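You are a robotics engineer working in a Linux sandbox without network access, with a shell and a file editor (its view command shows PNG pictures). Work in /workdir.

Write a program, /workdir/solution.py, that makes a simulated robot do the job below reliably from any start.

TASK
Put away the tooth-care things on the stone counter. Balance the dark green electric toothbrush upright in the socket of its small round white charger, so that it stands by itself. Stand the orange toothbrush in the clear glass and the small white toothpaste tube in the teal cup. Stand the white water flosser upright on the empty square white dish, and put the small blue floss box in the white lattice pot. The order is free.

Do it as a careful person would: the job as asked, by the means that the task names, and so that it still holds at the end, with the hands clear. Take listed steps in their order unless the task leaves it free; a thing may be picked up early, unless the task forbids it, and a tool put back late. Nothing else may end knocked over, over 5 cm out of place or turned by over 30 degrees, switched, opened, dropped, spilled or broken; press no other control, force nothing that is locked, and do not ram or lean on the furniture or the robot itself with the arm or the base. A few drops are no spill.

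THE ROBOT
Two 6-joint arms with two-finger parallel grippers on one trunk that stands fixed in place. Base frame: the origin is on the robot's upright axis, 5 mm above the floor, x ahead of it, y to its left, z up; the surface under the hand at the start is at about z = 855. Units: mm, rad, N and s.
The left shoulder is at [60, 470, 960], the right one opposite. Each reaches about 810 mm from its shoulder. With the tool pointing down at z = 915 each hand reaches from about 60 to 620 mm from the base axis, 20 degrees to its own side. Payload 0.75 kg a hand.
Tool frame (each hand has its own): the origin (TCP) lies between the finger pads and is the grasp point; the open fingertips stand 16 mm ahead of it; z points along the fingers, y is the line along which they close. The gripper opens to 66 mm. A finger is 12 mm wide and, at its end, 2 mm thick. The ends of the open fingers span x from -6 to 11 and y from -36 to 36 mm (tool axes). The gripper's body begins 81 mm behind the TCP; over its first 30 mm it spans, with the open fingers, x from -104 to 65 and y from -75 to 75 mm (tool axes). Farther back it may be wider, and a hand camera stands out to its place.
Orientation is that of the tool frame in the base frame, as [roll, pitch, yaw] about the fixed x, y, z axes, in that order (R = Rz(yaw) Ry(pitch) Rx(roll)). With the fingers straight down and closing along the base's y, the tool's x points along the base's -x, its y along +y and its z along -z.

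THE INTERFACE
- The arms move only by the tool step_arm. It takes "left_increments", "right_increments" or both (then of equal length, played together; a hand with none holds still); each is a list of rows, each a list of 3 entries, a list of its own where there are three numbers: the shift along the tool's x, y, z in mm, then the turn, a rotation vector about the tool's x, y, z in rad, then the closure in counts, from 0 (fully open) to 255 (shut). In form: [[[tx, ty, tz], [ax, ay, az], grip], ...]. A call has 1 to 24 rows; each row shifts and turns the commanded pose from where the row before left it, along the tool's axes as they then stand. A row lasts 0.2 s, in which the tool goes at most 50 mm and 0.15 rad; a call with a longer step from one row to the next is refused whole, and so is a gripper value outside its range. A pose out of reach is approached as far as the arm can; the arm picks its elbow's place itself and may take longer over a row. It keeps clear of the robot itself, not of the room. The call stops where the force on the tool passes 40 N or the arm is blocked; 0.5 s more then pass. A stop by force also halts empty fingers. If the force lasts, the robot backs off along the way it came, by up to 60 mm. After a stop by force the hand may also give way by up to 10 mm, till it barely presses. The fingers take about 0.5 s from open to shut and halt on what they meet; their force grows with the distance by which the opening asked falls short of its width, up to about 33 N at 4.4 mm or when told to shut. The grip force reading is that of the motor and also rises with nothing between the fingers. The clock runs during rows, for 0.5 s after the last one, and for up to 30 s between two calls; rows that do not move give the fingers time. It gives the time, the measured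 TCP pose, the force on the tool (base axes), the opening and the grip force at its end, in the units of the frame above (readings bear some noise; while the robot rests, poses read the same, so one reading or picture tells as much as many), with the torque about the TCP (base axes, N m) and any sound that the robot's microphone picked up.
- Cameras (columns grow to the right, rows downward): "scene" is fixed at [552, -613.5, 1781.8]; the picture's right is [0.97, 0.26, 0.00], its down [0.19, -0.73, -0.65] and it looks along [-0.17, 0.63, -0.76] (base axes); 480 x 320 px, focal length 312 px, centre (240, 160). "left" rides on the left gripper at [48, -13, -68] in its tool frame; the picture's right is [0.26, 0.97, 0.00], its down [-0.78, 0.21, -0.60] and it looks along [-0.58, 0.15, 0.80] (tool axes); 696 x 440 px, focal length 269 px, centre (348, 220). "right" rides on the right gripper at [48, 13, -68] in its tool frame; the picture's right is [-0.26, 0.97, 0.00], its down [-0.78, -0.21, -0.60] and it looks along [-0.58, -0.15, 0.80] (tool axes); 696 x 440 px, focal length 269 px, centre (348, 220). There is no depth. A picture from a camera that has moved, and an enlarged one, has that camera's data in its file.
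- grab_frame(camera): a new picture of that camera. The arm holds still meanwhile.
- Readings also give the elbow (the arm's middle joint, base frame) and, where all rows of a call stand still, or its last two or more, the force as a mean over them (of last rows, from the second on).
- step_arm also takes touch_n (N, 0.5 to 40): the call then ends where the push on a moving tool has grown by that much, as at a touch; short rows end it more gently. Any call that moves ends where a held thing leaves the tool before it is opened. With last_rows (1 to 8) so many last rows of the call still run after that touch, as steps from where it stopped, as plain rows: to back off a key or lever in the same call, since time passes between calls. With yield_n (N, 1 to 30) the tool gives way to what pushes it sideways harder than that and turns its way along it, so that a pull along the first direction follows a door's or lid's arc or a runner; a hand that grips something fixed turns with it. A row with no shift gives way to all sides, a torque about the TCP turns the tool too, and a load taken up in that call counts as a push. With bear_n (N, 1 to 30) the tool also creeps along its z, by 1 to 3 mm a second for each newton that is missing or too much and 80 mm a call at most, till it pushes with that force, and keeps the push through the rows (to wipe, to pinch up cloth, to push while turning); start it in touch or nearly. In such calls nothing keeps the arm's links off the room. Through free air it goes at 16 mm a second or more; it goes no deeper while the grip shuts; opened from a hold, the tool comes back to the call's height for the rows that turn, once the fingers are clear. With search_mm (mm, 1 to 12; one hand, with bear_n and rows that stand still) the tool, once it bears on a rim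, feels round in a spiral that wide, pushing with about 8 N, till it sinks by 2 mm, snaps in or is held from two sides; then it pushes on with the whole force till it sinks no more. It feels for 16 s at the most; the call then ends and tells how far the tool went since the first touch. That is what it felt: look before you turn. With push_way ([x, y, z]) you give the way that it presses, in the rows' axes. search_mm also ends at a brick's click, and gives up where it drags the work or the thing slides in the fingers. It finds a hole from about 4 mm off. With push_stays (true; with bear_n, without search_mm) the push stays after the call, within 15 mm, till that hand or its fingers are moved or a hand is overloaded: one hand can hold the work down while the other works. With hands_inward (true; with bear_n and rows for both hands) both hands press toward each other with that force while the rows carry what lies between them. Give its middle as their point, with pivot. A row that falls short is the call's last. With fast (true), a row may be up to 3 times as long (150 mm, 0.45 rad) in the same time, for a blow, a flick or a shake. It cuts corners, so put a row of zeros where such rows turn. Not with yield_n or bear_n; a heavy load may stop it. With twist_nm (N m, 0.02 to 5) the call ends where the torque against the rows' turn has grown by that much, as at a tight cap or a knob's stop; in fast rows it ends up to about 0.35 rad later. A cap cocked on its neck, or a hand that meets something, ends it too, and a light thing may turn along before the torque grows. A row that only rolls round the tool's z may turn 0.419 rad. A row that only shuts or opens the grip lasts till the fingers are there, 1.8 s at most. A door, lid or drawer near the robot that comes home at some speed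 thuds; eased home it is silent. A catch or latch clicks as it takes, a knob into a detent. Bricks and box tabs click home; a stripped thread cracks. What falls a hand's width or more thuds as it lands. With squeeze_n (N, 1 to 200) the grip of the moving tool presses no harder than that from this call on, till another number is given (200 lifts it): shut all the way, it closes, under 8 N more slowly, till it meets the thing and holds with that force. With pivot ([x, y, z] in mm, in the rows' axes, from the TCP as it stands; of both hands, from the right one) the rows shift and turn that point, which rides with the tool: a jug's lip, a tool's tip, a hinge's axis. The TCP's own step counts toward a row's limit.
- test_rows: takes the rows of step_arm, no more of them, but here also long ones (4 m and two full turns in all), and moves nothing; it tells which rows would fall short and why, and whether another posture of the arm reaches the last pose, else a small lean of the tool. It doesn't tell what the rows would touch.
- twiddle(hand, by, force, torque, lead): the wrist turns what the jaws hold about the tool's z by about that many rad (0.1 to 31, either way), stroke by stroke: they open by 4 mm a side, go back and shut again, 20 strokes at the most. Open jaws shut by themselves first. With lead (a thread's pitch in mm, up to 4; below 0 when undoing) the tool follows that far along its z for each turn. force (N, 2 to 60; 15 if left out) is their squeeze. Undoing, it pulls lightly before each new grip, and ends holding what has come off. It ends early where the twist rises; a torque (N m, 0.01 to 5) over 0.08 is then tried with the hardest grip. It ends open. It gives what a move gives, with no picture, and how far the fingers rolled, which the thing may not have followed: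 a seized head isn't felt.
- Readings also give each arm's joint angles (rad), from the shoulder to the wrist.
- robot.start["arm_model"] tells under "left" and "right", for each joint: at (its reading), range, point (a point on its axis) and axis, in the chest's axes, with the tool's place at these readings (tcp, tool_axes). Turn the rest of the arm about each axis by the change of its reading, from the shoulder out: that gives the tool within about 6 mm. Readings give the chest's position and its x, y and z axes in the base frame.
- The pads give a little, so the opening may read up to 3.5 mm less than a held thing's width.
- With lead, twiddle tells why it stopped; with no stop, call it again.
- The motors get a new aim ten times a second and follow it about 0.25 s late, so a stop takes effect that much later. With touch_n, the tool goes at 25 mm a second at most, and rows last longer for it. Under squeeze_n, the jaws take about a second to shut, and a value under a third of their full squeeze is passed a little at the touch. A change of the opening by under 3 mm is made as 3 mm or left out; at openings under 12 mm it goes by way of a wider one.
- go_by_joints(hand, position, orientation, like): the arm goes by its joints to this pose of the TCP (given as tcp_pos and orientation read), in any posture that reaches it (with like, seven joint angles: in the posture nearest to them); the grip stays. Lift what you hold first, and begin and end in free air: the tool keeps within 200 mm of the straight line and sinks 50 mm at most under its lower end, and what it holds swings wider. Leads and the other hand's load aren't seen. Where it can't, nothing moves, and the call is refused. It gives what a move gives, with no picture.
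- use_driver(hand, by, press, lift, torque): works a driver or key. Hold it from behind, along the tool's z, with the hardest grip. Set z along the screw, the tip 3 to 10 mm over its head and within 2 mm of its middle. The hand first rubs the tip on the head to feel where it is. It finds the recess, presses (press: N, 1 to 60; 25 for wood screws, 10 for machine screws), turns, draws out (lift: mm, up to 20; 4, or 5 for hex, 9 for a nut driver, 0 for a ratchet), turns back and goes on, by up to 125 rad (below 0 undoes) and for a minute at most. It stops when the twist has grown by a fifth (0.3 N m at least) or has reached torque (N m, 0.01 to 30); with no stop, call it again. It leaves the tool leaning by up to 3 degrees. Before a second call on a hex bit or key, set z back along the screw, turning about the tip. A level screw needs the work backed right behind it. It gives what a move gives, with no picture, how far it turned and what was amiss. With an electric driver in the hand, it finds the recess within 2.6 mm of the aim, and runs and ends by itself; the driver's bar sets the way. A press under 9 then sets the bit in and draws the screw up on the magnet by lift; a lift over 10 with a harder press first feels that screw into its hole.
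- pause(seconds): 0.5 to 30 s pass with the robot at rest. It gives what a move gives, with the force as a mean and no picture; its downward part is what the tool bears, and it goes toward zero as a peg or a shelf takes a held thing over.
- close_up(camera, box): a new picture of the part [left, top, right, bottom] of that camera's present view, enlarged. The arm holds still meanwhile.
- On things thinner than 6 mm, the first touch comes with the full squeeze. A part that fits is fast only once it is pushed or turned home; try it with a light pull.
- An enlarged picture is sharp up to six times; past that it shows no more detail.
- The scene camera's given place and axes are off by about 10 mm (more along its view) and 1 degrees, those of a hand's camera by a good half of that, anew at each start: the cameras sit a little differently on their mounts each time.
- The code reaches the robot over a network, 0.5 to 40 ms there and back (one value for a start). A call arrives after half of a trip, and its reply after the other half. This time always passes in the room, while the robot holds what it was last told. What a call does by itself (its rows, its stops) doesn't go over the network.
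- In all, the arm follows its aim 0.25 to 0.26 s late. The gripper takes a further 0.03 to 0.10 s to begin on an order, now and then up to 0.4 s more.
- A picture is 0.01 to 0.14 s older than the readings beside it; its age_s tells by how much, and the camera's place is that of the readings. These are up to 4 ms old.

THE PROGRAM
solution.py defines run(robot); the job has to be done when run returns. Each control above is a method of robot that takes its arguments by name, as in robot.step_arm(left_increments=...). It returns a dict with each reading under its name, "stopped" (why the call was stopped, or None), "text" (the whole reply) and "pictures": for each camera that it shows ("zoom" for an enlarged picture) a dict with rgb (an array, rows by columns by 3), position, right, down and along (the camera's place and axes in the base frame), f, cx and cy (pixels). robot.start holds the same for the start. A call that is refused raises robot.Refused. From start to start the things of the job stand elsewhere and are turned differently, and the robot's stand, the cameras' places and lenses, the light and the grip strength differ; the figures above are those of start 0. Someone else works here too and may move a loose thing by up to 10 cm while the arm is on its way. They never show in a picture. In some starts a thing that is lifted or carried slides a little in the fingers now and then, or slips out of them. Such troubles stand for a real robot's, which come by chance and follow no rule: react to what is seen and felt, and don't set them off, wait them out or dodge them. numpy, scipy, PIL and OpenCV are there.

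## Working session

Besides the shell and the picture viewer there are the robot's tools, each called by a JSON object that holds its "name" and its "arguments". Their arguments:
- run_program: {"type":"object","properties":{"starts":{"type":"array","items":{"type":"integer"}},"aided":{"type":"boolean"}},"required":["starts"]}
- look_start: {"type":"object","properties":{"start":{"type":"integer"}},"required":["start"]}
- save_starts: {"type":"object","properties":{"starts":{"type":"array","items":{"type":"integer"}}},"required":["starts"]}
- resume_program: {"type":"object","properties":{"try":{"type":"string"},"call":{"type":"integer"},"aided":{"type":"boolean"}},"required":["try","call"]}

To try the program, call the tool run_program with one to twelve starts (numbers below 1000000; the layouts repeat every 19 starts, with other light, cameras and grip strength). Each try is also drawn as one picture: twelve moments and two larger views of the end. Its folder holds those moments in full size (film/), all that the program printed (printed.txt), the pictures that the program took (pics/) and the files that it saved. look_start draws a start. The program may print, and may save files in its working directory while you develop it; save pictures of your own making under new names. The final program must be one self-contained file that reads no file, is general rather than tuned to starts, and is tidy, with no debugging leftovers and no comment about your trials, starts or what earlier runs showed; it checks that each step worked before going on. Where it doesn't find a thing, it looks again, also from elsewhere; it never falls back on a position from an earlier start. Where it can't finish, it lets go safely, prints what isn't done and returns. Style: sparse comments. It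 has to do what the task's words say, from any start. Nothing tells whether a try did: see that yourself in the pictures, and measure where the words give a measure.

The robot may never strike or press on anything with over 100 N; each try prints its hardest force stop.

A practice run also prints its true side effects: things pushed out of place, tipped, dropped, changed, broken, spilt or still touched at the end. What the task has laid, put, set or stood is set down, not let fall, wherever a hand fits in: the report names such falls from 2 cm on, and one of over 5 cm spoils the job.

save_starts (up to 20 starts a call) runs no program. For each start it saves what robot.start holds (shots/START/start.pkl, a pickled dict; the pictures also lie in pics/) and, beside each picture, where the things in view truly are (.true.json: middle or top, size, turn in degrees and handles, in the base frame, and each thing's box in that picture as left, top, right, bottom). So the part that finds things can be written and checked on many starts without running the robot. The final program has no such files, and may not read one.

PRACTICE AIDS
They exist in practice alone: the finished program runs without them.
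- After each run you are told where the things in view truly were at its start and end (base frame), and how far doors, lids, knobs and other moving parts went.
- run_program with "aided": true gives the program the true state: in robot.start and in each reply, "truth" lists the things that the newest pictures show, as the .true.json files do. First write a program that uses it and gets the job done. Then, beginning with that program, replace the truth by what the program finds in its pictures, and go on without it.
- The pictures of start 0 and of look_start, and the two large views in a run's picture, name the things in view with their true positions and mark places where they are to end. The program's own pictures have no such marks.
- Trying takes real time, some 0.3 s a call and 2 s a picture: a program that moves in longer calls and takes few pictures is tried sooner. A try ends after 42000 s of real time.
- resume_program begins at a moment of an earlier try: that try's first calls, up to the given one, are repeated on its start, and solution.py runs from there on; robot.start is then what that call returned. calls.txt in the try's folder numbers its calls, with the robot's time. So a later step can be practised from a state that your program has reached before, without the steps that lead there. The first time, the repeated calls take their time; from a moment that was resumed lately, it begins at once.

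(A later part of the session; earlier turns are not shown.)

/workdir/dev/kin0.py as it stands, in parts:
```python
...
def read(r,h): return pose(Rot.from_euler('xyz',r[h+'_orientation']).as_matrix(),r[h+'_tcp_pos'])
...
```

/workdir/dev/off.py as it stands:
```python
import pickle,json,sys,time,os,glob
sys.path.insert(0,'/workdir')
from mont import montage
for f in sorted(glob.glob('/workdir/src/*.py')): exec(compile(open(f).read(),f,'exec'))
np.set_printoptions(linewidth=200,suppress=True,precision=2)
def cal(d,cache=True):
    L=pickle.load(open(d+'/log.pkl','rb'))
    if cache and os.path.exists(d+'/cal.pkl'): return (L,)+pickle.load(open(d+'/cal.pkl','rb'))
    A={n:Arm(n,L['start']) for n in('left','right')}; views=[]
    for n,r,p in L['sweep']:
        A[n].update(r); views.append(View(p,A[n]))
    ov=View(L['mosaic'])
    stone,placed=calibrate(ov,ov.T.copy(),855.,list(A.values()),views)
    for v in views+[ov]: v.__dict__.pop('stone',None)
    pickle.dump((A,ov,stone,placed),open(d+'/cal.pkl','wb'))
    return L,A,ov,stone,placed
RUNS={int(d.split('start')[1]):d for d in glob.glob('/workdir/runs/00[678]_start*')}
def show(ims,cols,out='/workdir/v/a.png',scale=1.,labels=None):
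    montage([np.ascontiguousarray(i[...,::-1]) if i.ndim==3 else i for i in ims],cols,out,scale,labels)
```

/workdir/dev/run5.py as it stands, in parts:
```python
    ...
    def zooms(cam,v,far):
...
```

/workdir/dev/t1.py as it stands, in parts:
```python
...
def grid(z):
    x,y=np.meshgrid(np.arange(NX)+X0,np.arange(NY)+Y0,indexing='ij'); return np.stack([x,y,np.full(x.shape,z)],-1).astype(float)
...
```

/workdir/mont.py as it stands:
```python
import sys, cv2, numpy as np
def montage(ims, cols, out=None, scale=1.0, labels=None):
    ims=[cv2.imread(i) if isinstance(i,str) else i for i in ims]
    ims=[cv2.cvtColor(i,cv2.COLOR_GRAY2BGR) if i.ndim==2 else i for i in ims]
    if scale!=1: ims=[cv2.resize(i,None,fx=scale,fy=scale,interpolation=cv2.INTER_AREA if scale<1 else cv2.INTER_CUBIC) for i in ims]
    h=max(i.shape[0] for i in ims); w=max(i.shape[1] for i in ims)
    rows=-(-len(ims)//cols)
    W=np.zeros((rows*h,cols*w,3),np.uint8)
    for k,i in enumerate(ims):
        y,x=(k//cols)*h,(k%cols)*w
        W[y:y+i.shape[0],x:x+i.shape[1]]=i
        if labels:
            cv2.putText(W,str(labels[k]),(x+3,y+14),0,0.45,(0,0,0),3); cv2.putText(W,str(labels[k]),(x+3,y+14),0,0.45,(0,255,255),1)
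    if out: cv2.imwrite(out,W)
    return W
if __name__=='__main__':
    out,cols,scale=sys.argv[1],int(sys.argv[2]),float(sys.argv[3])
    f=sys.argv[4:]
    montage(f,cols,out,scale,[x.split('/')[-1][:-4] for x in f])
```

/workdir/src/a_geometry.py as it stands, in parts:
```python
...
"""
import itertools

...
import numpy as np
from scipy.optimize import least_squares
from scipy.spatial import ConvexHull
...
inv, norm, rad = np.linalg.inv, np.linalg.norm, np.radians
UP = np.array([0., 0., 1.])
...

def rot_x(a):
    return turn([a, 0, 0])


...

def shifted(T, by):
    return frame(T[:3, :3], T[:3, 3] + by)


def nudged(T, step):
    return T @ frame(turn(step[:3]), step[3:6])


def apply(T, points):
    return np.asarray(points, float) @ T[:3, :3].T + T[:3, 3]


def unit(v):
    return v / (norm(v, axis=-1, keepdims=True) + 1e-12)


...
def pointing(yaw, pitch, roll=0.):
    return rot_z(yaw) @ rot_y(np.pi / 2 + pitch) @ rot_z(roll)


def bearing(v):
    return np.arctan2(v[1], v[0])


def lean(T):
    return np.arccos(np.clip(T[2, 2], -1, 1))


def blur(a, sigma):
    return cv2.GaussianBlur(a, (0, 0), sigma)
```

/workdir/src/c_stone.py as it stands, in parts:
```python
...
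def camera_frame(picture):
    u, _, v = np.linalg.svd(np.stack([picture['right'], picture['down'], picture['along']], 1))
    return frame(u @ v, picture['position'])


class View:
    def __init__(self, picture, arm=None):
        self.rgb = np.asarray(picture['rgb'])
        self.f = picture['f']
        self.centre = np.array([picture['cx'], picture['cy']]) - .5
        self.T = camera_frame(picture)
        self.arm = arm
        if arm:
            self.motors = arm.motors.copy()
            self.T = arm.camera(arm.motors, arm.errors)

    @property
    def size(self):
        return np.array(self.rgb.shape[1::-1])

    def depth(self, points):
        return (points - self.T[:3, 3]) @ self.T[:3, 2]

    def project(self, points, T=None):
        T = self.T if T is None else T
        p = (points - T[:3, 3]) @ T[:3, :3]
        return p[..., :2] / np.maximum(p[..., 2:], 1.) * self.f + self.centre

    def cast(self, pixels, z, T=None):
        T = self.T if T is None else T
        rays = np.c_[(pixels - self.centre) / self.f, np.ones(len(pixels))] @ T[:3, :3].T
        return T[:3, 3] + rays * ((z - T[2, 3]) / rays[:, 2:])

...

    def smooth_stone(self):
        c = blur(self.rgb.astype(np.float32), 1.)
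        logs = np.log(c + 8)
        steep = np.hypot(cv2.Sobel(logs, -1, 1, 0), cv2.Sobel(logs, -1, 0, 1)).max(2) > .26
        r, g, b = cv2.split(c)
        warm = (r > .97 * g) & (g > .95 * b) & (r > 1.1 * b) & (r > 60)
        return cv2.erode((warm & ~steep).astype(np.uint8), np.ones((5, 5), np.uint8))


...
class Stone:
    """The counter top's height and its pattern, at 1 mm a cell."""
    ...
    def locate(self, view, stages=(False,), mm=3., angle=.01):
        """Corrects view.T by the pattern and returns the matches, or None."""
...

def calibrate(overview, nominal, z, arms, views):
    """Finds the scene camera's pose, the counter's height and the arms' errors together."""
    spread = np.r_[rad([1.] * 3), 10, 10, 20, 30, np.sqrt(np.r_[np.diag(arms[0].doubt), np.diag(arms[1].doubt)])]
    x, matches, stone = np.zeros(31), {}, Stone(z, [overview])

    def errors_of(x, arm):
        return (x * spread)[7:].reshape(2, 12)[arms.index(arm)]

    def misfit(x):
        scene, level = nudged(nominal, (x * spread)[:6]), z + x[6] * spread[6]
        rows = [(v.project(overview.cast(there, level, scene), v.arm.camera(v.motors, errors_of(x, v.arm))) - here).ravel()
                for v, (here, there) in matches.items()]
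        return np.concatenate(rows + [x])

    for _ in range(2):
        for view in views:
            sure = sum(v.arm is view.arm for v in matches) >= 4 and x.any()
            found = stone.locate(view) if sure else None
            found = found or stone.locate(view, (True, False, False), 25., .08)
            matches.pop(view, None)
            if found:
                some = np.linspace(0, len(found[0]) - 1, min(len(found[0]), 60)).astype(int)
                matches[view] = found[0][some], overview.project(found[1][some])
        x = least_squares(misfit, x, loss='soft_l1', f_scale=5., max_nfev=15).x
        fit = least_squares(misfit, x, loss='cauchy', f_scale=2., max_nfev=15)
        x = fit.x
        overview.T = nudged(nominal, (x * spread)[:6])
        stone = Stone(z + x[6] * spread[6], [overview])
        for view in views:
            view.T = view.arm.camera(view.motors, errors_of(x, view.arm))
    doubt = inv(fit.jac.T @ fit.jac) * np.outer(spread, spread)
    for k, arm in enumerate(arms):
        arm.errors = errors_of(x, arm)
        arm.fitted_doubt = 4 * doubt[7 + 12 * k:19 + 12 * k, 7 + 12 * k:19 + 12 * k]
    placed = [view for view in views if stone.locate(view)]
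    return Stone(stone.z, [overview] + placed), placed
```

View /workdir/v/a.png

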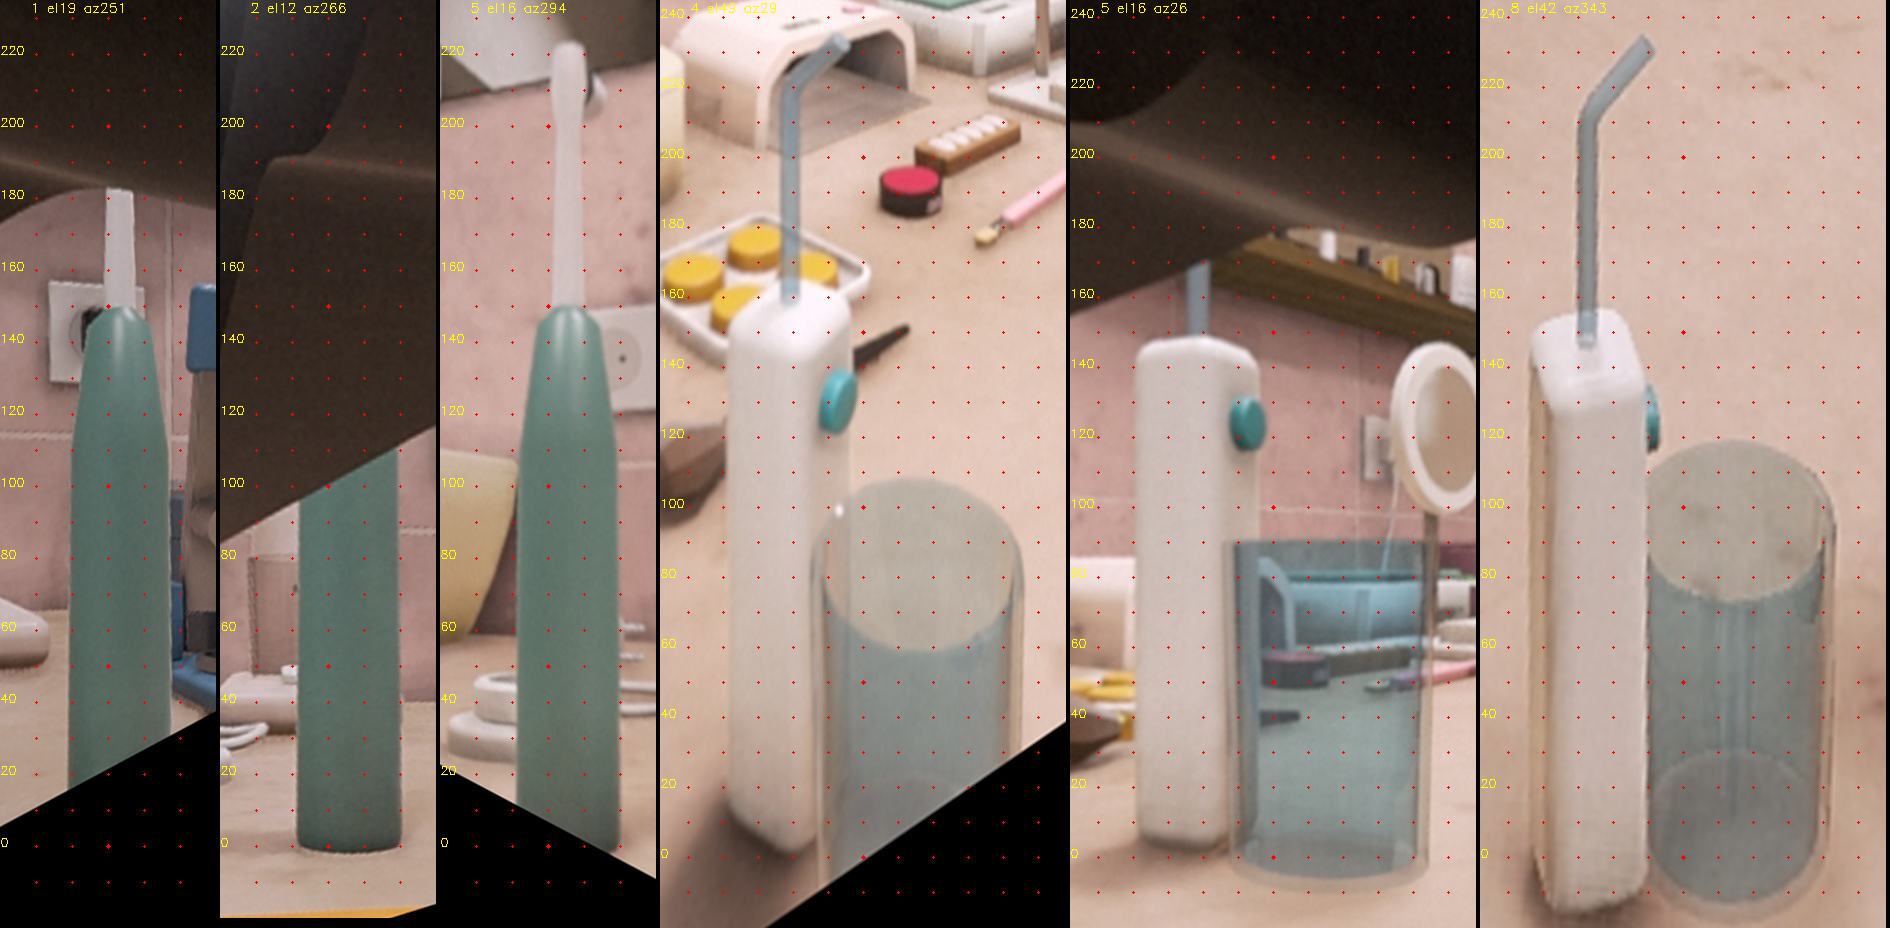

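```bash
cd /workdir && python3 dev/t11.py "[rect('toothpaste tube',i,28,-15,100,4) for i in (0,1,8)]+[rect('rinsing cup',i,45,-30,130,3) for i in (1,)]+[rect('tooth glass',i,45,-30,130,3) for i in (0,1,2)]" v/a.png; python3 dev/t11.py "[rect('toothbrush charger',i,45,-30,60,4) for i in (2,8)]+[rect('lattice pot',i,55,-35,120,2.5) for i in (0,8)]+[rect('dental floss box',i,45,-25,55,4) for i in (1,)]" v/b.png; python3 dev/t11.py "[rect('toothbrush',i,100,-20,30,4) for i in (2,)]+[rect('toothbrush',i,100,-25,25,4,5) for i in (8,)]" v/c.png; python3 - <<'E'
import cv2,numpy as np
I=[cv2.imread('/workdir/v/%s.png'%c) for c in 'abc']; W=max(i.shape[1] for i in I)
cv2.imwrite('/workdir/v/a.png',np.vstack([np.pad(i,((0,0),(0,W-i.shape[1]),(0,0))) for i in I]))
E
```

```text
(no output)
```

View /workdir/v/a.png

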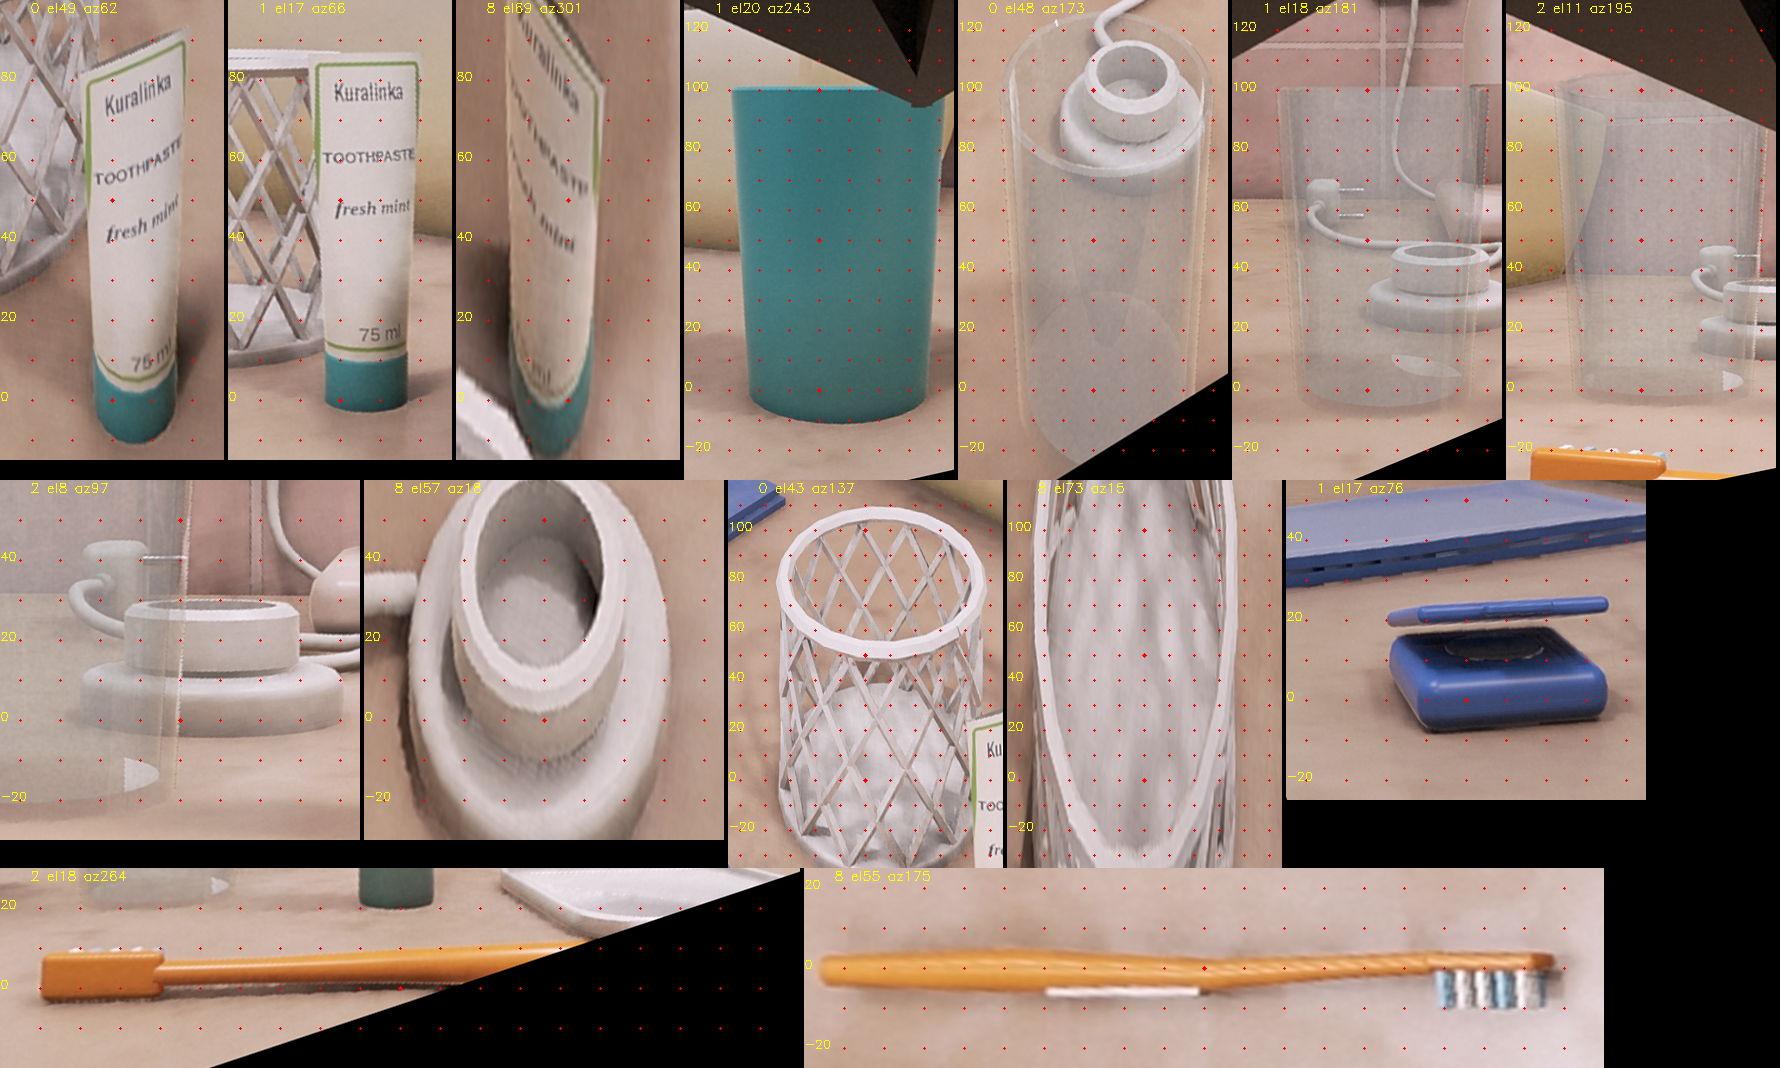

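```bash
cd /workdir
cat > dev/t12.py <<'E'
exec(open('/workdir/dev/off.py').read())
rows={}
for k in sorted(RUNS):
    L,A,ov,stone,placed=cal(RUNS[k]); tr=L['truth']
    V={'scene':[ov],'left':[v for v in placed if v.arm.name=='left'],'right':[v for v in placed if v.arm.name=='right']}
    s='%d'%k
    for cam,vs in V.items():
        def ch(rgb):
            x=np.log(rgb.astype(np.float32)+8); return np.stack([x[...,0]-x[...,1],x[...,2]-x[...,1],x.mean(-1)],-1)
        def samp(P):
            out=[]
            for v in vs:
                u=v.project(P).round().astype(int); ok=(u>=0).all(1)&(u<v.size).all(1)&(v.depth(P)>50)
                if v.arm: ok&=(u[:,1]<170)&(v.depth(P)<600)
                out.append(ch(v.rgb[u[ok,1],u[ok,0]]))
            out=np.concatenate(out); return np.median(out,0) if len(out) else np.full(3,np.nan)
        ij=np.argwhere(stone.mask[150:400,400:1400]>0)[::50]+[150,400]
        st=samp(np.c_[ij+stone.CORNER,np.full(len(ij),stone.z)])
        rows.setdefault('stone',[]).append(st)
        for n,zs in(('electric toothbrush',(30,60,90,120)),('rinsing cup',(30,50)),('dental floss box',(5,)),('tablet dish',(4,)),('tooth glass',(20,40,60)),('toothpaste tube',(40,50,60)),('toothbrush charger',(5,12,20))):
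            c=tr[n].get('centre',tr[n].get('top'))
            w=samp(np.array([[c[0]+dx,c[1],stone.z+z] for z in zs for dx in(-3,0,3)]))
            rows.setdefault(n,[]).append(w-st); rows.setdefault(n+' abs',[]).append(w)
for n,r in rows.items():
    r=np.array(r); print('%-24s'%n,*[np.nanpercentile(r[:,i],[3,15,50,85,97]) for i in range(3)])
E
python3 dev/t12.py
```

```text
stone                    [0.09 0.13 0.19 0.24 0.29] [-0.33 -0.28 -0.22 -0.13 -0.11] [4.8  4.95 5.06 5.18 5.28]
electric toothbrush      [-0.43 -0.38 -0.34 -0.3  -0.2 ] [-0.04 -0.01  0.04  0.09  0.13] [-1.04 -0.78 -0.65 -0.54 -0.5 ]
electric toothbrush abs  [-0.23 -0.2  -0.15 -0.08 -0.05] [-0.28 -0.25 -0.18 -0.11 -0.07] [3.98 4.24 4.39 4.55 4.67]
rinsing cup              [-0.89 -0.82 -0.75 -0.63 -0.42] [-0.02  0.01  0.08  0.12  0.22] [-2.3  -0.88 -0.69 -0.59 -0.52]
rinsing cup abs          [-0.69 -0.62 -0.56 -0.46 -0.24] [-0.24 -0.21 -0.14 -0.06 -0.  ] [2.67 4.1  4.31 4.55 4.64]
dental floss box         [-0.64 -0.57 -0.44 -0.19 -0.11] [0.19 0.34 0.57 0.66 0.74] [-0.95 -0.54 -0.26  0.06  0.39]
dental floss box abs     [-0.44 -0.38 -0.23 -0.01  0.07] [-0.02  0.08  0.33  0.48  0.53] [4.22 4.44 4.77 5.14 5.4 ]
tablet dish              [-0.19 -0.17 -0.13 -0.11 -0.1 ] [0.11 0.14 0.18 0.21 0.22] [0.21 0.25 0.33 0.43 0.51]
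tablet dish abs          [-0.06  0.    0.04  0.09  0.12] [-0.12 -0.1  -0.04  0.01  0.03] [5.17 5.32 5.41 5.49 5.56]
tooth glass              [-0.21 -0.09 -0.05 -0.03  0.02] [0.01 0.03 0.07 0.11 0.13] [-0.67 -0.32 -0.21 -0.15 -0.08]
tooth glass abs          [-0.02  0.07  0.13  0.18  0.22] [-0.26 -0.21 -0.15 -0.08 -0.05] [4.33 4.63 4.8  5.01 5.17]
toothpaste tube          [-0.13 -0.1  -0.07 -0.01  0.01] [-0.03  0.04  0.1   0.16  0.18] [-0.37 -0.15 -0.01  0.12  0.21]
toothpaste tube abs      [0.02 0.05 0.11 0.17 0.26] [-0.27 -0.19 -0.13 -0.03 -0.  ] [4.67 4.86 5.04 5.22 5.38]
toothbrush charger       [-0.16 -0.13 -0.1  -0.07 -0.06] [0.06 0.09 0.13 0.16 0.18] [-0.25 -0.15 -0.02  0.09  0.19]
toothbrush charger abs   [-0.01  0.04  0.07  0.14  0.19] [-0.18 -0.16 -0.09 -0.02  0.  ] [4.78 4.83 5.03 5.18 5.35]
```

```bash
cd /workdir && cat > src/b_arm.py <<'E'
# ---------------------------------------------------------------- convex parts

def rings(*levels, at=(0, 0), sides=24):
    """Level ellipses, each given as (z, radius) or (z, x radius, y radius)."""
    a = np.linspace(0, 2 * np.pi, sides, endpoint=False)
    return np.concatenate([np.c_[at[0] + r[0] * np.cos(a), at[1] + r[-1] * np.sin(a), np.full(sides, z)]
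                           for z, *r in levels])


def block(xs, ys, zs, rounding=0.):
    corners = np.array(list(itertools.product(*[(a + rounding, b - rounding) for a, b in (xs, ys, zs)])))
    return swollen(corners, rounding) if rounding else corners


def swollen(points, radius):
    ball = unit(np.array([d for d in itertools.product((-1., 0, 1), repeat=3) if any(d)]))
    return (np.asarray(points, float)[:, None] + radius * ball).reshape(-1, 3)


def planes_of(points):
    return np.unique(ConvexHull(points).equations.round(4), axis=0)


def stretch_inside(planes, starts, end):
    """For each line from a start to `end`, the fractions at which it enters and leaves a convex body."""
    height = starts @ planes[:, :3].T + planes[:, 3]
    rate = (end - starts) @ planes[:, :3].T + 1e-9
    t = -height / rate
    return np.where(rate < 0, t, 0).max(1).clip(0), np.where(rate > 0, t, 1).min(1).clip(max=1)


class Part:
    def __init__(self, points, colour=None, cavity=None, rims=(), clear=False):
        self.points, self.colour, self.rims, self.clear = points, colour, rims, clear
        self.planes = planes_of(points)
        self.cavity = None if cavity is None else planes_of(cavity)
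        self.middle = (points.min(0) + points.max(0)) / 2
        self.radius = norm(points - self.middle, axis=1).max()

    def distance(self, points):
        d = (points @ self.planes[:, :3].T + self.planes[:, 3]).max(-1)
        if self.cavity is not None:
            d = np.maximum(d, -(points @ self.cavity[:, :3].T + self.cavity[:, 3]).max(-1))
        return d

    def hides(self, points, eye):
        rays = unit(points - eye)
        if self.clear or norm(np.cross(rays, self.middle - eye), axis=1).min() > self.radius:
            return np.zeros(len(points), bool)
        a, b = stretch_inside(self.planes + [0, 0, 0, .4], points, eye)
        if self.cavity is None:
            return b > a
        c, d = stretch_inside(self.cavity - [0, 0, 0, .4], points, eye)
        return (b > a) & ((c > a) | (d < b))


# ---------------------------------------------------------------- arm model

UPPER_ARM, FOREARM, HAND, ELBOW_BEND = 305.85, 300., 199.8, 0.196
FULL_OPENING = 66.
FINGER = [(16, 1, 9, 0, 1.5), (0, -6, 13, 0, 8), (-20, -15, 19, 2, 17), (-40, -24, 25, 4, 25),
          (-57, -28, 30, 5, 27), (-75, -21, 22, 5, 27)]
HAND_BLOCKS = [((-22, 28), (-76, 76), (-103, -72)), ((-38, 35), (-32, 32), (-215, -95)),
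               ((-105, -52), (-23, 23), (-128, -81)), ((-70, -30), (-20, 20), (-125, -100))]


def finger(side):
    return np.array([[x, side * y, z] for z, x0, x1, y0, y1 in FINGER for x in (x0, x1) for y in (y0, y1)], float)


FINGER_PARTS = {side: Part(swollen(finger(side), 1.5)) for side in (-1, 1)}
HAND_PARTS = [Part(block(*extent)) for extent in HAND_BLOCKS]
LINK_PART = Part(rings((-35, 36), (335, 36), sides=8))


class Arm:
    """Kinematics in true joint angles; the motors read these less `offset`."""
    SPREAD = np.r_[rad([1., 1, 1, 3, 3, 3]), rad([.4] * 3), 6, 6, 15, .003, .008, 1e-4, 2, 2, 2]

    def __init__(self, name, start):
        self.name = name
        self.side = 1 if name == 'left' else -1
        model = start['arm_model'][name]
        self.shoulder = np.add(model['point'][1], start['chest position'])
        self.low, self.high = np.delete(model['range'], 2, 0).T
        self.errors = np.zeros(18)  # joint offsets, camera mount, base
        self.doubt = np.diag(self.SPREAD ** 2)
        self.update(start)
        self.mount = inv(self.reading(self.motors)) @ camera_frame(start['pictures'][name])
        self.aim = self.motors.copy()
        self.closure = 0
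        self.load = None

    def update(self, reply):
        T = frame(Rotation.from_euler('xyz', reply[self.name + '_orientation']).as_matrix(),
                  reply[self.name + '_tcp_pos'])
        angles = np.delete(reply[self.name + '_joint angles'], 2)

        def misfit(q):
            D = inv(T) @ self.reading(q)
            return np.r_[D[:3, 3] / .1, D[[2, 0, 1], [1, 2, 0]] / 4e-4, (q - angles) / 1e-3]
        self.motors = least_squares(misfit, angles, method='lm').x
        self.opening = reply[self.name + '_grip_width']
        self.force = np.array(reply[self.name + '_ft_force'])

    @property
    def offset(self):
        return self.errors[:6]

    @property
    def q(self):
        return self.motors + self.offset

    @property
    def pose(self):
        return self.tool(self.q)

    def base(self, errors=None):
        return nudged(frame(p=self.shoulder), (self.errors if errors is None else errors)[12:])

    def links(self, q, base):
        """Frames of the upper arm, the forearm and the tool, for one posture or many."""
        a, b, c, d, e, f = np.moveaxis(q, -1, 0)
        waist = base @ frame(rot_z(-self.side * a))
        upper = waist @ frame(rot_y(b + ELBOW_BEND))
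        fore = upper @ frame(rot_y(c - ELBOW_BEND), UPPER_ARM * UP)
        wrist = fore @ frame(rot_z(-self.side * d) @ rot_y(e) @ rot_z(-self.side * f), FOREARM * UP)
        return upper, fore, wrist @ frame(p=HAND * UP)

    def tool(self, q):
        return self.links(q, self.base())[2]

    def reading(self, motors):
        return self.links(motors, frame(p=self.shoulder))[2]

    def camera(self, motors, errors):
        return nudged(self.links(motors + errors[:6], self.base(errors))[2] @ self.mount, errors[6:12])

    def posture(self, T):
        """The joint angles for one tool pose or many, and how far they keep from the limits (rad)."""
        T = inv(self.base()) @ T
        w = T[..., :3, 3] - T[..., :3, 2] * HAND
        c = ((w * w).sum(-1) - UPPER_ARM ** 2 - FOREARM ** 2) / (2 * UPPER_ARM * FOREARM)
        bend = np.arccos(np.clip(c, -1, 1))
        lift = (np.arctan2(norm(w[..., :2], axis=-1), w[..., 2])
                - np.arctan2(FOREARM * np.sin(bend), UPPER_ARM + FOREARM * np.cos(bend)))
        M = rot_y(-lift - bend) @ rot_z(-bearing(w)) @ T[..., :3, :3]
        q = np.stack([-self.side * bearing(w), lift - ELBOW_BEND, bend + ELBOW_BEND, -self.side * bearing(M[..., 2]),
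                      np.arccos(np.clip(M[..., 2, 2], -1, 1)), -self.side * np.arctan2(M[..., 2, 1], -M[..., 2, 0])], -1)
        spare = (np.minimum(q - self.low, self.high - q) - np.abs(self.offset)).min(-1) - .04
        return q, np.minimum(spare, np.minimum(bend, q[..., 4]) - .18)

    def looking(self, place, target, roll=0.):
        """The tool pose at `place` that has `target` in the free part of the hand camera's view."""
        d = unit(target - place)
        return frame(pointing(bearing(d), -np.arcsin(d[..., 2]), roll) @ rot_y(rad(10)), place)

    def solids(self):
        upper, fore, tool = self.links(self.q, self.base())
        return ([(LINK_PART, upper), (LINK_PART, fore)] + [(part, tool) for part in HAND_PARTS]
                + [(part, tool @ frame(p=[0, side * self.opening / 2, 0])) for side, part in FINGER_PARTS.items()])


E
python3 - <<'E'
s=open('/workdir/src/a_geometry.py').read()
a=s.index('def rot_x'); b=s.index('def shifted')
s=s[:a]+'''def about(axis, angle):
    R = np.zeros(np.shape(angle) + (3, 3))
    i, j = (axis + 1) % 3, (axis + 2) % 3
    R[..., axis, axis] = 1
    R[..., i, i] = R[..., j, j] = np.cos(angle)
    R[..., j, i] = np.sin(angle)
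    R[..., i, j] = -R[..., j, i]
    return R


rot_x, rot_y, rot_z = (functools.partial(about, axis) for axis in range(3))


def frame(R=np.eye(3), p=(0, 0, 0)):
    T = np.zeros(np.broadcast_shapes(R.shape[:-2], np.shape(p)[:-1]) + (4, 4))
    T[..., :3, :3], T[..., :3, 3], T[..., 3, 3] = R, p, 1
    return T


'''+s[b:]
s=s.replace("return frame(T[:3, :3], T[:3, 3] + by)","return frame(p=by) @ T")
s=s.replace("return np.asarray(points, float) @ T[:3, :3].T + T[:3, 3]","return np.asarray(points, float) @ T[..., :3, :3].swapaxes(-1, -2) + (T[:3, 3] if T.ndim == 2 else T[..., None, :3, 3])")
s=s.replace("np.arctan2(v[1], v[0])","np.arctan2(v[..., 1], v[..., 0])").replace("np.clip(T[2, 2], -1, 1)","np.clip(T[..., 2, 2], -1, 1)")
s=s.replace("import itertools","import copy\nimport functools\nimport itertools").replace("from scipy.optimize","from scipy.ndimage import map_coordinates\nfrom scipy.optimize")
s=s.replace("def blur","""def grid(*axes):
    return np.stack(np.meshgrid(*axes, indexing='ij'), -1).astype(float)


def blur""")
open('/workdir/src/a_geometry.py','w').write(s)

s=open('/workdir/src/c_stone.py').read()
a=s.index('class View'); b=s.index('    @property\n    def size')
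s=s[:a]+'''# Hue in degrees and a trapezium of strengths, both of the log chroma less the stone's.
COLOURS = {'white': (127, (.02, .14, .38, .52)), 'green': (171, (.1, .2, .5, .7)), 'teal': (172, (.25, .45, 3, 4)),
           'blue': (131, (.38, .58, 3, 4)), 'orange': (-58, (.17, .35, 3, 4))}


def chroma(rgb):
    logs = np.log(rgb.astype(np.float32) + 8)
    return logs[..., ::2] - logs[..., 1:2]


def sample(image, pixels):
    pixels = pixels.astype(np.float32)
    return cv2.remap(image, pixels.reshape(len(pixels), -1, 2), None, cv2.INTER_LINEAR).reshape(
        pixels.shape[:-1] + image.shape[2:])


class View:
    def __init__(self, picture, arms, arm=None):
        self.rgb = np.asarray(picture['rgb'])
        self.f = picture['f']
        self.centre = np.array([picture['cx'], picture['cy']]) - .5
        self.T = arm.camera(arm.motors, arm.errors) if arm else camera_frame(picture)
        self.arm = arm
        self.states = {a: copy.copy(a) for a in arms}
        self.motors = arm.motors if arm else None
        self.tint = np.zeros(2)

    @functools.cached_property
    def robot(self):
        for arm, state in self.states.items():
            state.errors = arm.errors
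        solids = [solid for arm, state in self.states.items() if arm is not self.arm for solid in state.solids()]
        if self.arm:
            correction = self.T @ inv(self.arm.camera(self.motors, self.arm.errors))
            solids += [(part, correction @ T) for part, T in self.states[self.arm].solids()[-2:]]
        return solids

'''+s[b:]
a=s.index('    def smooth_stone')
s=s[:a]+'''    def shows(self, points, border=2):
        u = self.project(points)
        return (self.depth(points) > 15) & (u > border).all(-1) & (u < self.size - 1 - border).all(-1)

    def cut(self, points, margin, cell):
        """The part of the view around `points`, at no less than `cell` mm a pixel."""
        scale = max(self.depth(points).mean(), 30) / self.f
        u = self.project(points)
        low = np.clip(u.min(0) - margin / scale, 0, self.size - 16).astype(int)
        high = np.clip(u.max(0) + margin / scale, low + 16, self.size).astype(int)
        k = int(np.clip(round(cell / scale), 1, (high - low).min() // 8))
        count = (high - low) // k
        part = copy.copy(self)
        part.robot = self.robot
        part.rgb = cv2.resize(self.rgb[low[1]:low[1] + k * count[1], low[0]:low[0] + k * count[0]].astype(np.float32),
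                              tuple(count.tolist()), interpolation=cv2.INTER_AREA)
        part.f, part.centre = self.f / k, (self.centre - low + .5) / k - .5
        smooth = blur(part.rgb, .9)
        layers = np.dstack([1.5 * chroma(smooth), .7 * np.log(smooth.mean(2) + 8)])
        dx, dy = (cv2.Scharr(layers, -1, *d, scale=1 / 32) for d in ((1, 0), (0, 1)))
        xx, yy, xy = (dx * dx).sum(2), (dy * dy).sum(2), (dx * dy).sum(2)
        part.edges = np.dstack([xx - yy, 2 * xy, xx + yy])
        part.noise = 5 * np.percentile(xx + yy, 25) + 1e-5
        return part

    def evidence(self, colour):
        hue, strengths = COLOURS[colour]
        c = chroma(self.rgb) - self.tint.astype(np.float32)
        along, across = np.moveaxis(c @ rot_z(rad(hue))[:2, :2].astype(np.float32), -1, 0)
        e = np.interp(along, strengths, (0, 1, 1, 0)) * np.clip(2 - np.abs(across) / (.03 + .2 * np.abs(along)), 0, 1)
        return (e * (self.rgb[..., 1] > (70 if colour == 'white' else 12))).astype(np.float32)

    def unblocked(self):
        mask = np.ones(self.rgb.shape[:2], np.float32)
        for part, T in self.robot:
            points = apply(T, part.points)
            if (self.depth(points) > 8).sum() > 2:
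                outline = cv2.convexHull(self.project(points[self.depth(points) > 8]).astype(np.int32))
                cv2.fillConvexPoly(mask, outline, 0)
        return mask

'''+s[a:]
a=s.index('def calibrate')
s=s[:a]+'''def calibrate(overview, nominal, z, arms, views):
    """Finds the scene camera's pose, the counter's height and the arms' errors together."""
    spread = np.r_[rad([1.] * 3), 10, 10, 20, 30, Arm.SPREAD, Arm.SPREAD]
    x, matches, stone = np.zeros(len(spread)), {}, Stone(z, [overview])

    def errors_of(x, arm):
        return (x * spread)[7:].reshape(2, -1)[arms.index(arm)]

    def misfit(x):
        scene, level, rows = nudged(nominal, (x * spread)[:6]), z + x[6] * spread[6], [x]
        for arm in arms:
            own = [view for view in matches if view.arm is arm]
            cameras = arm.camera(np.reshape([view.motors for view in own], (-1, 6)), errors_of(x, arm))
            for view, T in zip(own, cameras):
                here, there = matches[view]
                rows.append((view.project(overview.cast(there, level, scene), T) - here).ravel())
        return np.concatenate(rows)

    for _ in range(2):
        for view in views:
            sure = sum(v.arm is view.arm for v in matches) >= 4 and x.any()
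            found = stone.locate(view) if sure else None
            found = found or stone.locate(view, (True, False, False), 25., .08)
            matches.pop(view, None)
            if found:
                some = np.linspace(0, len(found[0]) - 1, min(len(found[0]), 100)).astype(int)
                matches[view] = found[0][some], overview.project(found[1][some])
        x = least_squares(misfit, x, loss='soft_l1', f_scale=5., max_nfev=15).x
        fit = least_squares(misfit, x, loss='cauchy', f_scale=2., max_nfev=15)
        x = fit.x
        overview.T = nudged(nominal, (x * spread)[:6])
        stone = Stone(z + x[6] * spread[6], [overview])
        for view in views:
            view.T = view.arm.camera(view.motors, errors_of(x, view.arm))
    information = fit.jac.T @ fit.jac / np.outer(spread, spread)
    for k, arm in enumerate(arms):
        own = slice(7 + 18 * k, 25 + 18 * k)
        arm.errors, arm.doubt = errors_of(x, arm), 4 * inv(information[own, own])
    placed = [view for view in views if stone.locate(view)]
    return Stone(stone.z, [overview] + placed), placed


'''
open('/workdir/src/c_stone.py','w').write(s)
E
cat > dev/off.py <<'E'
import pickle,json,sys,time,os,glob
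sys.path.insert(0,'/workdir')
from mont import montage
for f in sorted(glob.glob('/workdir/src/*.py')): exec(compile(open(f).read(),f,'exec'))
np.set_printoptions(linewidth=200,suppress=True,precision=2)
cv2.setNumThreads(1)
RUNS={int(d.split('start')[1]):d for d in glob.glob('/workdir/runs/00[678]_start*')}
def show(ims,cols,out='/workdir/v/a.png',scale=1.,labels=None):
    montage([np.ascontiguousarray(i[...,::-1]) if i.ndim==3 else i for i in ims],cols,out,scale,labels)
def cal(d,cache=True):
    if cache and os.path.exists(d+'/cal2.pkl'): return pickle.load(open(d+'/cal2.pkl','rb'))
    L=pickle.load(open(d+'/log.pkl','rb'))
    A={n:Arm(n,L['start']) for n in('left','right')}; arms=list(A.values()); views=[]
    ov=View(L['mosaic'],arms)
    for n,r,p,*z in L['sweep']+L['shots']:
        for a in arms: a.update(r)
        views.append(View(p,arms,A[n])); views[-1].zooms=z[0] if z else {}
    stone,placed=calibrate(ov,ov.T.copy(),855.,arms,views)
    P=grid(np.arange(430,600,12),np.arange(-500,500,12),[stone.z]).reshape(-1,3)
    for a in arms+[None]:
        vs=[v for v in views+[ov] if v.arm is a]; c=[]
        for v in vs:
            u=v.project(P[v.shows(P)]).astype(int); u=u[v.smooth_stone()[u[:,1],u[:,0]]>0]; c.append(chroma(v.rgb[u[:,1],u[:,0]]))
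        for v in vs: v.tint=np.median(np.concatenate(c),0)
    ov.zooms=L['scene']; zooms={}
    for v in views+[ov]:
        v.__dict__.pop('stone',None)
        for n,p in v.__dict__.pop('zooms').items():
            w=View(p,arms,v.arm); w.T=v.T; w.tint=v.tint; w.motors=v.motors; w.states=v.states if v.arm else views[-1].states
            zooms.setdefault(n,[]).append(w)
    out=(L['truth'],arms,ov,stone,views,zooms)
    pickle.dump(out,open(d+'/cal2.pkl','wb'))
    return out
E
cat > dev/t7.py <<'E'
exec(open('/workdir/dev/off.py').read())
for k in sorted(RUNS)[int(sys.argv[1])::2]:
    t=time.time(); tr,arms,ov,stone,views,zooms=cal(RUNS[k],False)
    d=[norm((v.T@inv(v.arm.mount)-v.arm.camera(v.motors,v.arm.errors)@inv(v.arm.mount))[:3,3]) for v in views]
    print(k,'t%d z%5.1f'%(time.time()-t,stone.z-tr['electric toothbrush']['foot_top_z'][0]),np.round(d,1),flush=True)
E
cat > par.sh <<'E'
#!/bin/bash
export OMP_NUM_THREADS=1 OPENBLAS_NUM_THREADS=1; f=$1; shift
(python3 $f 0 "$@" > /tmp/o0 2>&1 & python3 $f 1 "$@" > /tmp/o1 2>&1; wait); sort -s -n -k1,1 /tmp/o0 /tmp/o1
E
chmod +x par.sh; rm runs/*/cal.pkl runs/*/match.pkl; ./par.sh dev/t7.py
```

```text
19 t24 z  0.6 [1.  0.4 0.9 0.9 0.6 0.3 0.4 1.7 0.8 0.2 0.9 0.4 1.5 0.3 1.4 1.6 0.7 0.6 0.5 0.5 0.9 0.3]
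20 t20 z -1.1 [0.5 0.3 0.7 2.3 0.2 0.9 0.7 0.4 1.  0.6 1.2 0.3 1.6 0.7 0.9 2.  0.4 0.7 0.5 1.  0.8 0.4]
21 t23 z  1.0 [0.9 0.5 1.7 0.7 1.2 1.1 1.1 0.8 0.8 0.7 0.8 1.  1.8 0.9 2.8 2.2 2.  0.7 0.9 0.6 1.  0.8]
22 t24 z -0.3 [0.7 0.6 0.9 0.7 0.8 1.3 1.  1.8 0.7 0.7 0.2 0.7 0.6 1.  1.  1.4 0.5 0.8 1.1 0.7 1.2 0.4]
23 t21 z  1.1 [0.1 1.4 1.1 0.7 1.4 1.  1.1 0.6 0.7 0.9 0.8 0.8 1.5 0.4 1.4 1.1 0.7 0.8 0.3 1.  0.3 0.6]
24 t21 z -0.6 [0.9 0.3 0.4 0.3 0.6 1.1 1.1 0.5 0.2 0.5 0.9 0.4 1.4 0.8 0.6 0.5 0.5 0.7 1.1 0.2 0.5 0.6]
25 t23 z -1.7 [0.4 1.2 0.9 0.9 1.3 2.6 0.5 0.9 0.9 0.9 1.7 1.1 0.3 2.7 3.  1.9 0.2 0.5 0.4 0.7 0.6 0.9]
26 t19 z -0.1 [0.7 0.7 0.4 0.5 1.5 0.3 1.3 0.9 0.3 0.3 1.2 1.3 0.2 1.  0.6 1.1 0.3 1.6 0.7 0.3 0.3 1.1]
27 t23 z  0.4 [1.6 0.4 2.3 0.6 0.8 2.2 1.3 1.  1.6 0.5 0.7 0.3 0.5 0.7 1.  0.9 0.5 0.6 2.1 0.3 1.3 0.3]
28 t20 z -0.0 [0.2 0.5 0.2 0.5 1.1 0.9 0.7 1.1 0.4 1.2 0.8 1.  1.3 0.6 0.7 1.2 1.9 1.1 0.2 0.5 1.3 1.4]
29 t23 z  0.7 [0.7 0.4 2.7 0.8 0.8 0.3 0.6 0.6 0.3 0.7 0.4 0.4 1.2 0.9 1.8 0.8 0.3 0.3 0.3 0.6 1.  0.2]
30 t23 z  0.5 [0.5 1.6 1.2 0.9 1.6 2.2 1.5 1.3 0.6 0.7 0.8 0.7 0.3 0.9 0.9 1.1 0.3 0.6 0.1 0.4 0.4 0.4]
31 t24 z -0.1 [0.5 0.4 0.3 1.1 0.9 1.  0.6 0.4 0.6 0.8 3.1 1.2 1.3 2.1 0.5 1.  0.7 0.8 1.1 0.7 0.4 0.8]
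32 t25 z  0.1 [0.2 0.3 0.5 0.6 1.  4.1 3.2 0.9 0.9 0.3 0.8 1.  1.  1.  1.6 0.9 0.6 1.  0.6 0.1 1.2 0.2]
33 t20 z  0.5 [0.8 1.1 1.1 0.9 1.5 2.1 1.6 1.9 0.6 0.6 0.6 0.  1.5 0.9 0.9 0.6 0.3 1.8 0.5 1.6 0.5 1.2]
34 t21 z -0.9 [0.4 0.4 1.3 0.5 1.  1.  1.6 1.7 0.9 2.4 0.  0.8 1.4 0.4 0.9 0.5 0.5 1.3 1.5 0.8 0.5 2.2]
35 t18 z  0.4 [0.5 0.4 1.3 0.5 0.1 1.2 1.1 1.2 0.7 1.  0.6 0.  0.6 0.5 0.7 0.9 0.4 1.  1.6 1.6 0.8 0.9]
36 t18 z  0.3 [0.9 0.4 0.6 0.9 1.  1.  2.3 0.9 0.9 0.5 0.1 0.9 0.4 0.5 0.9 1.5 0.3 1.3 1.2 0.8 0.5 0.4]
37 t21 z  0.2 [0.3 0.1 0.9 0.2 0.9 0.4 1.  0.3 0.5 0.3 0.6 2.1 1.6 1.9 1.6 0.9 0.8 0.9 0.7 1.  1.1 0.5]
```

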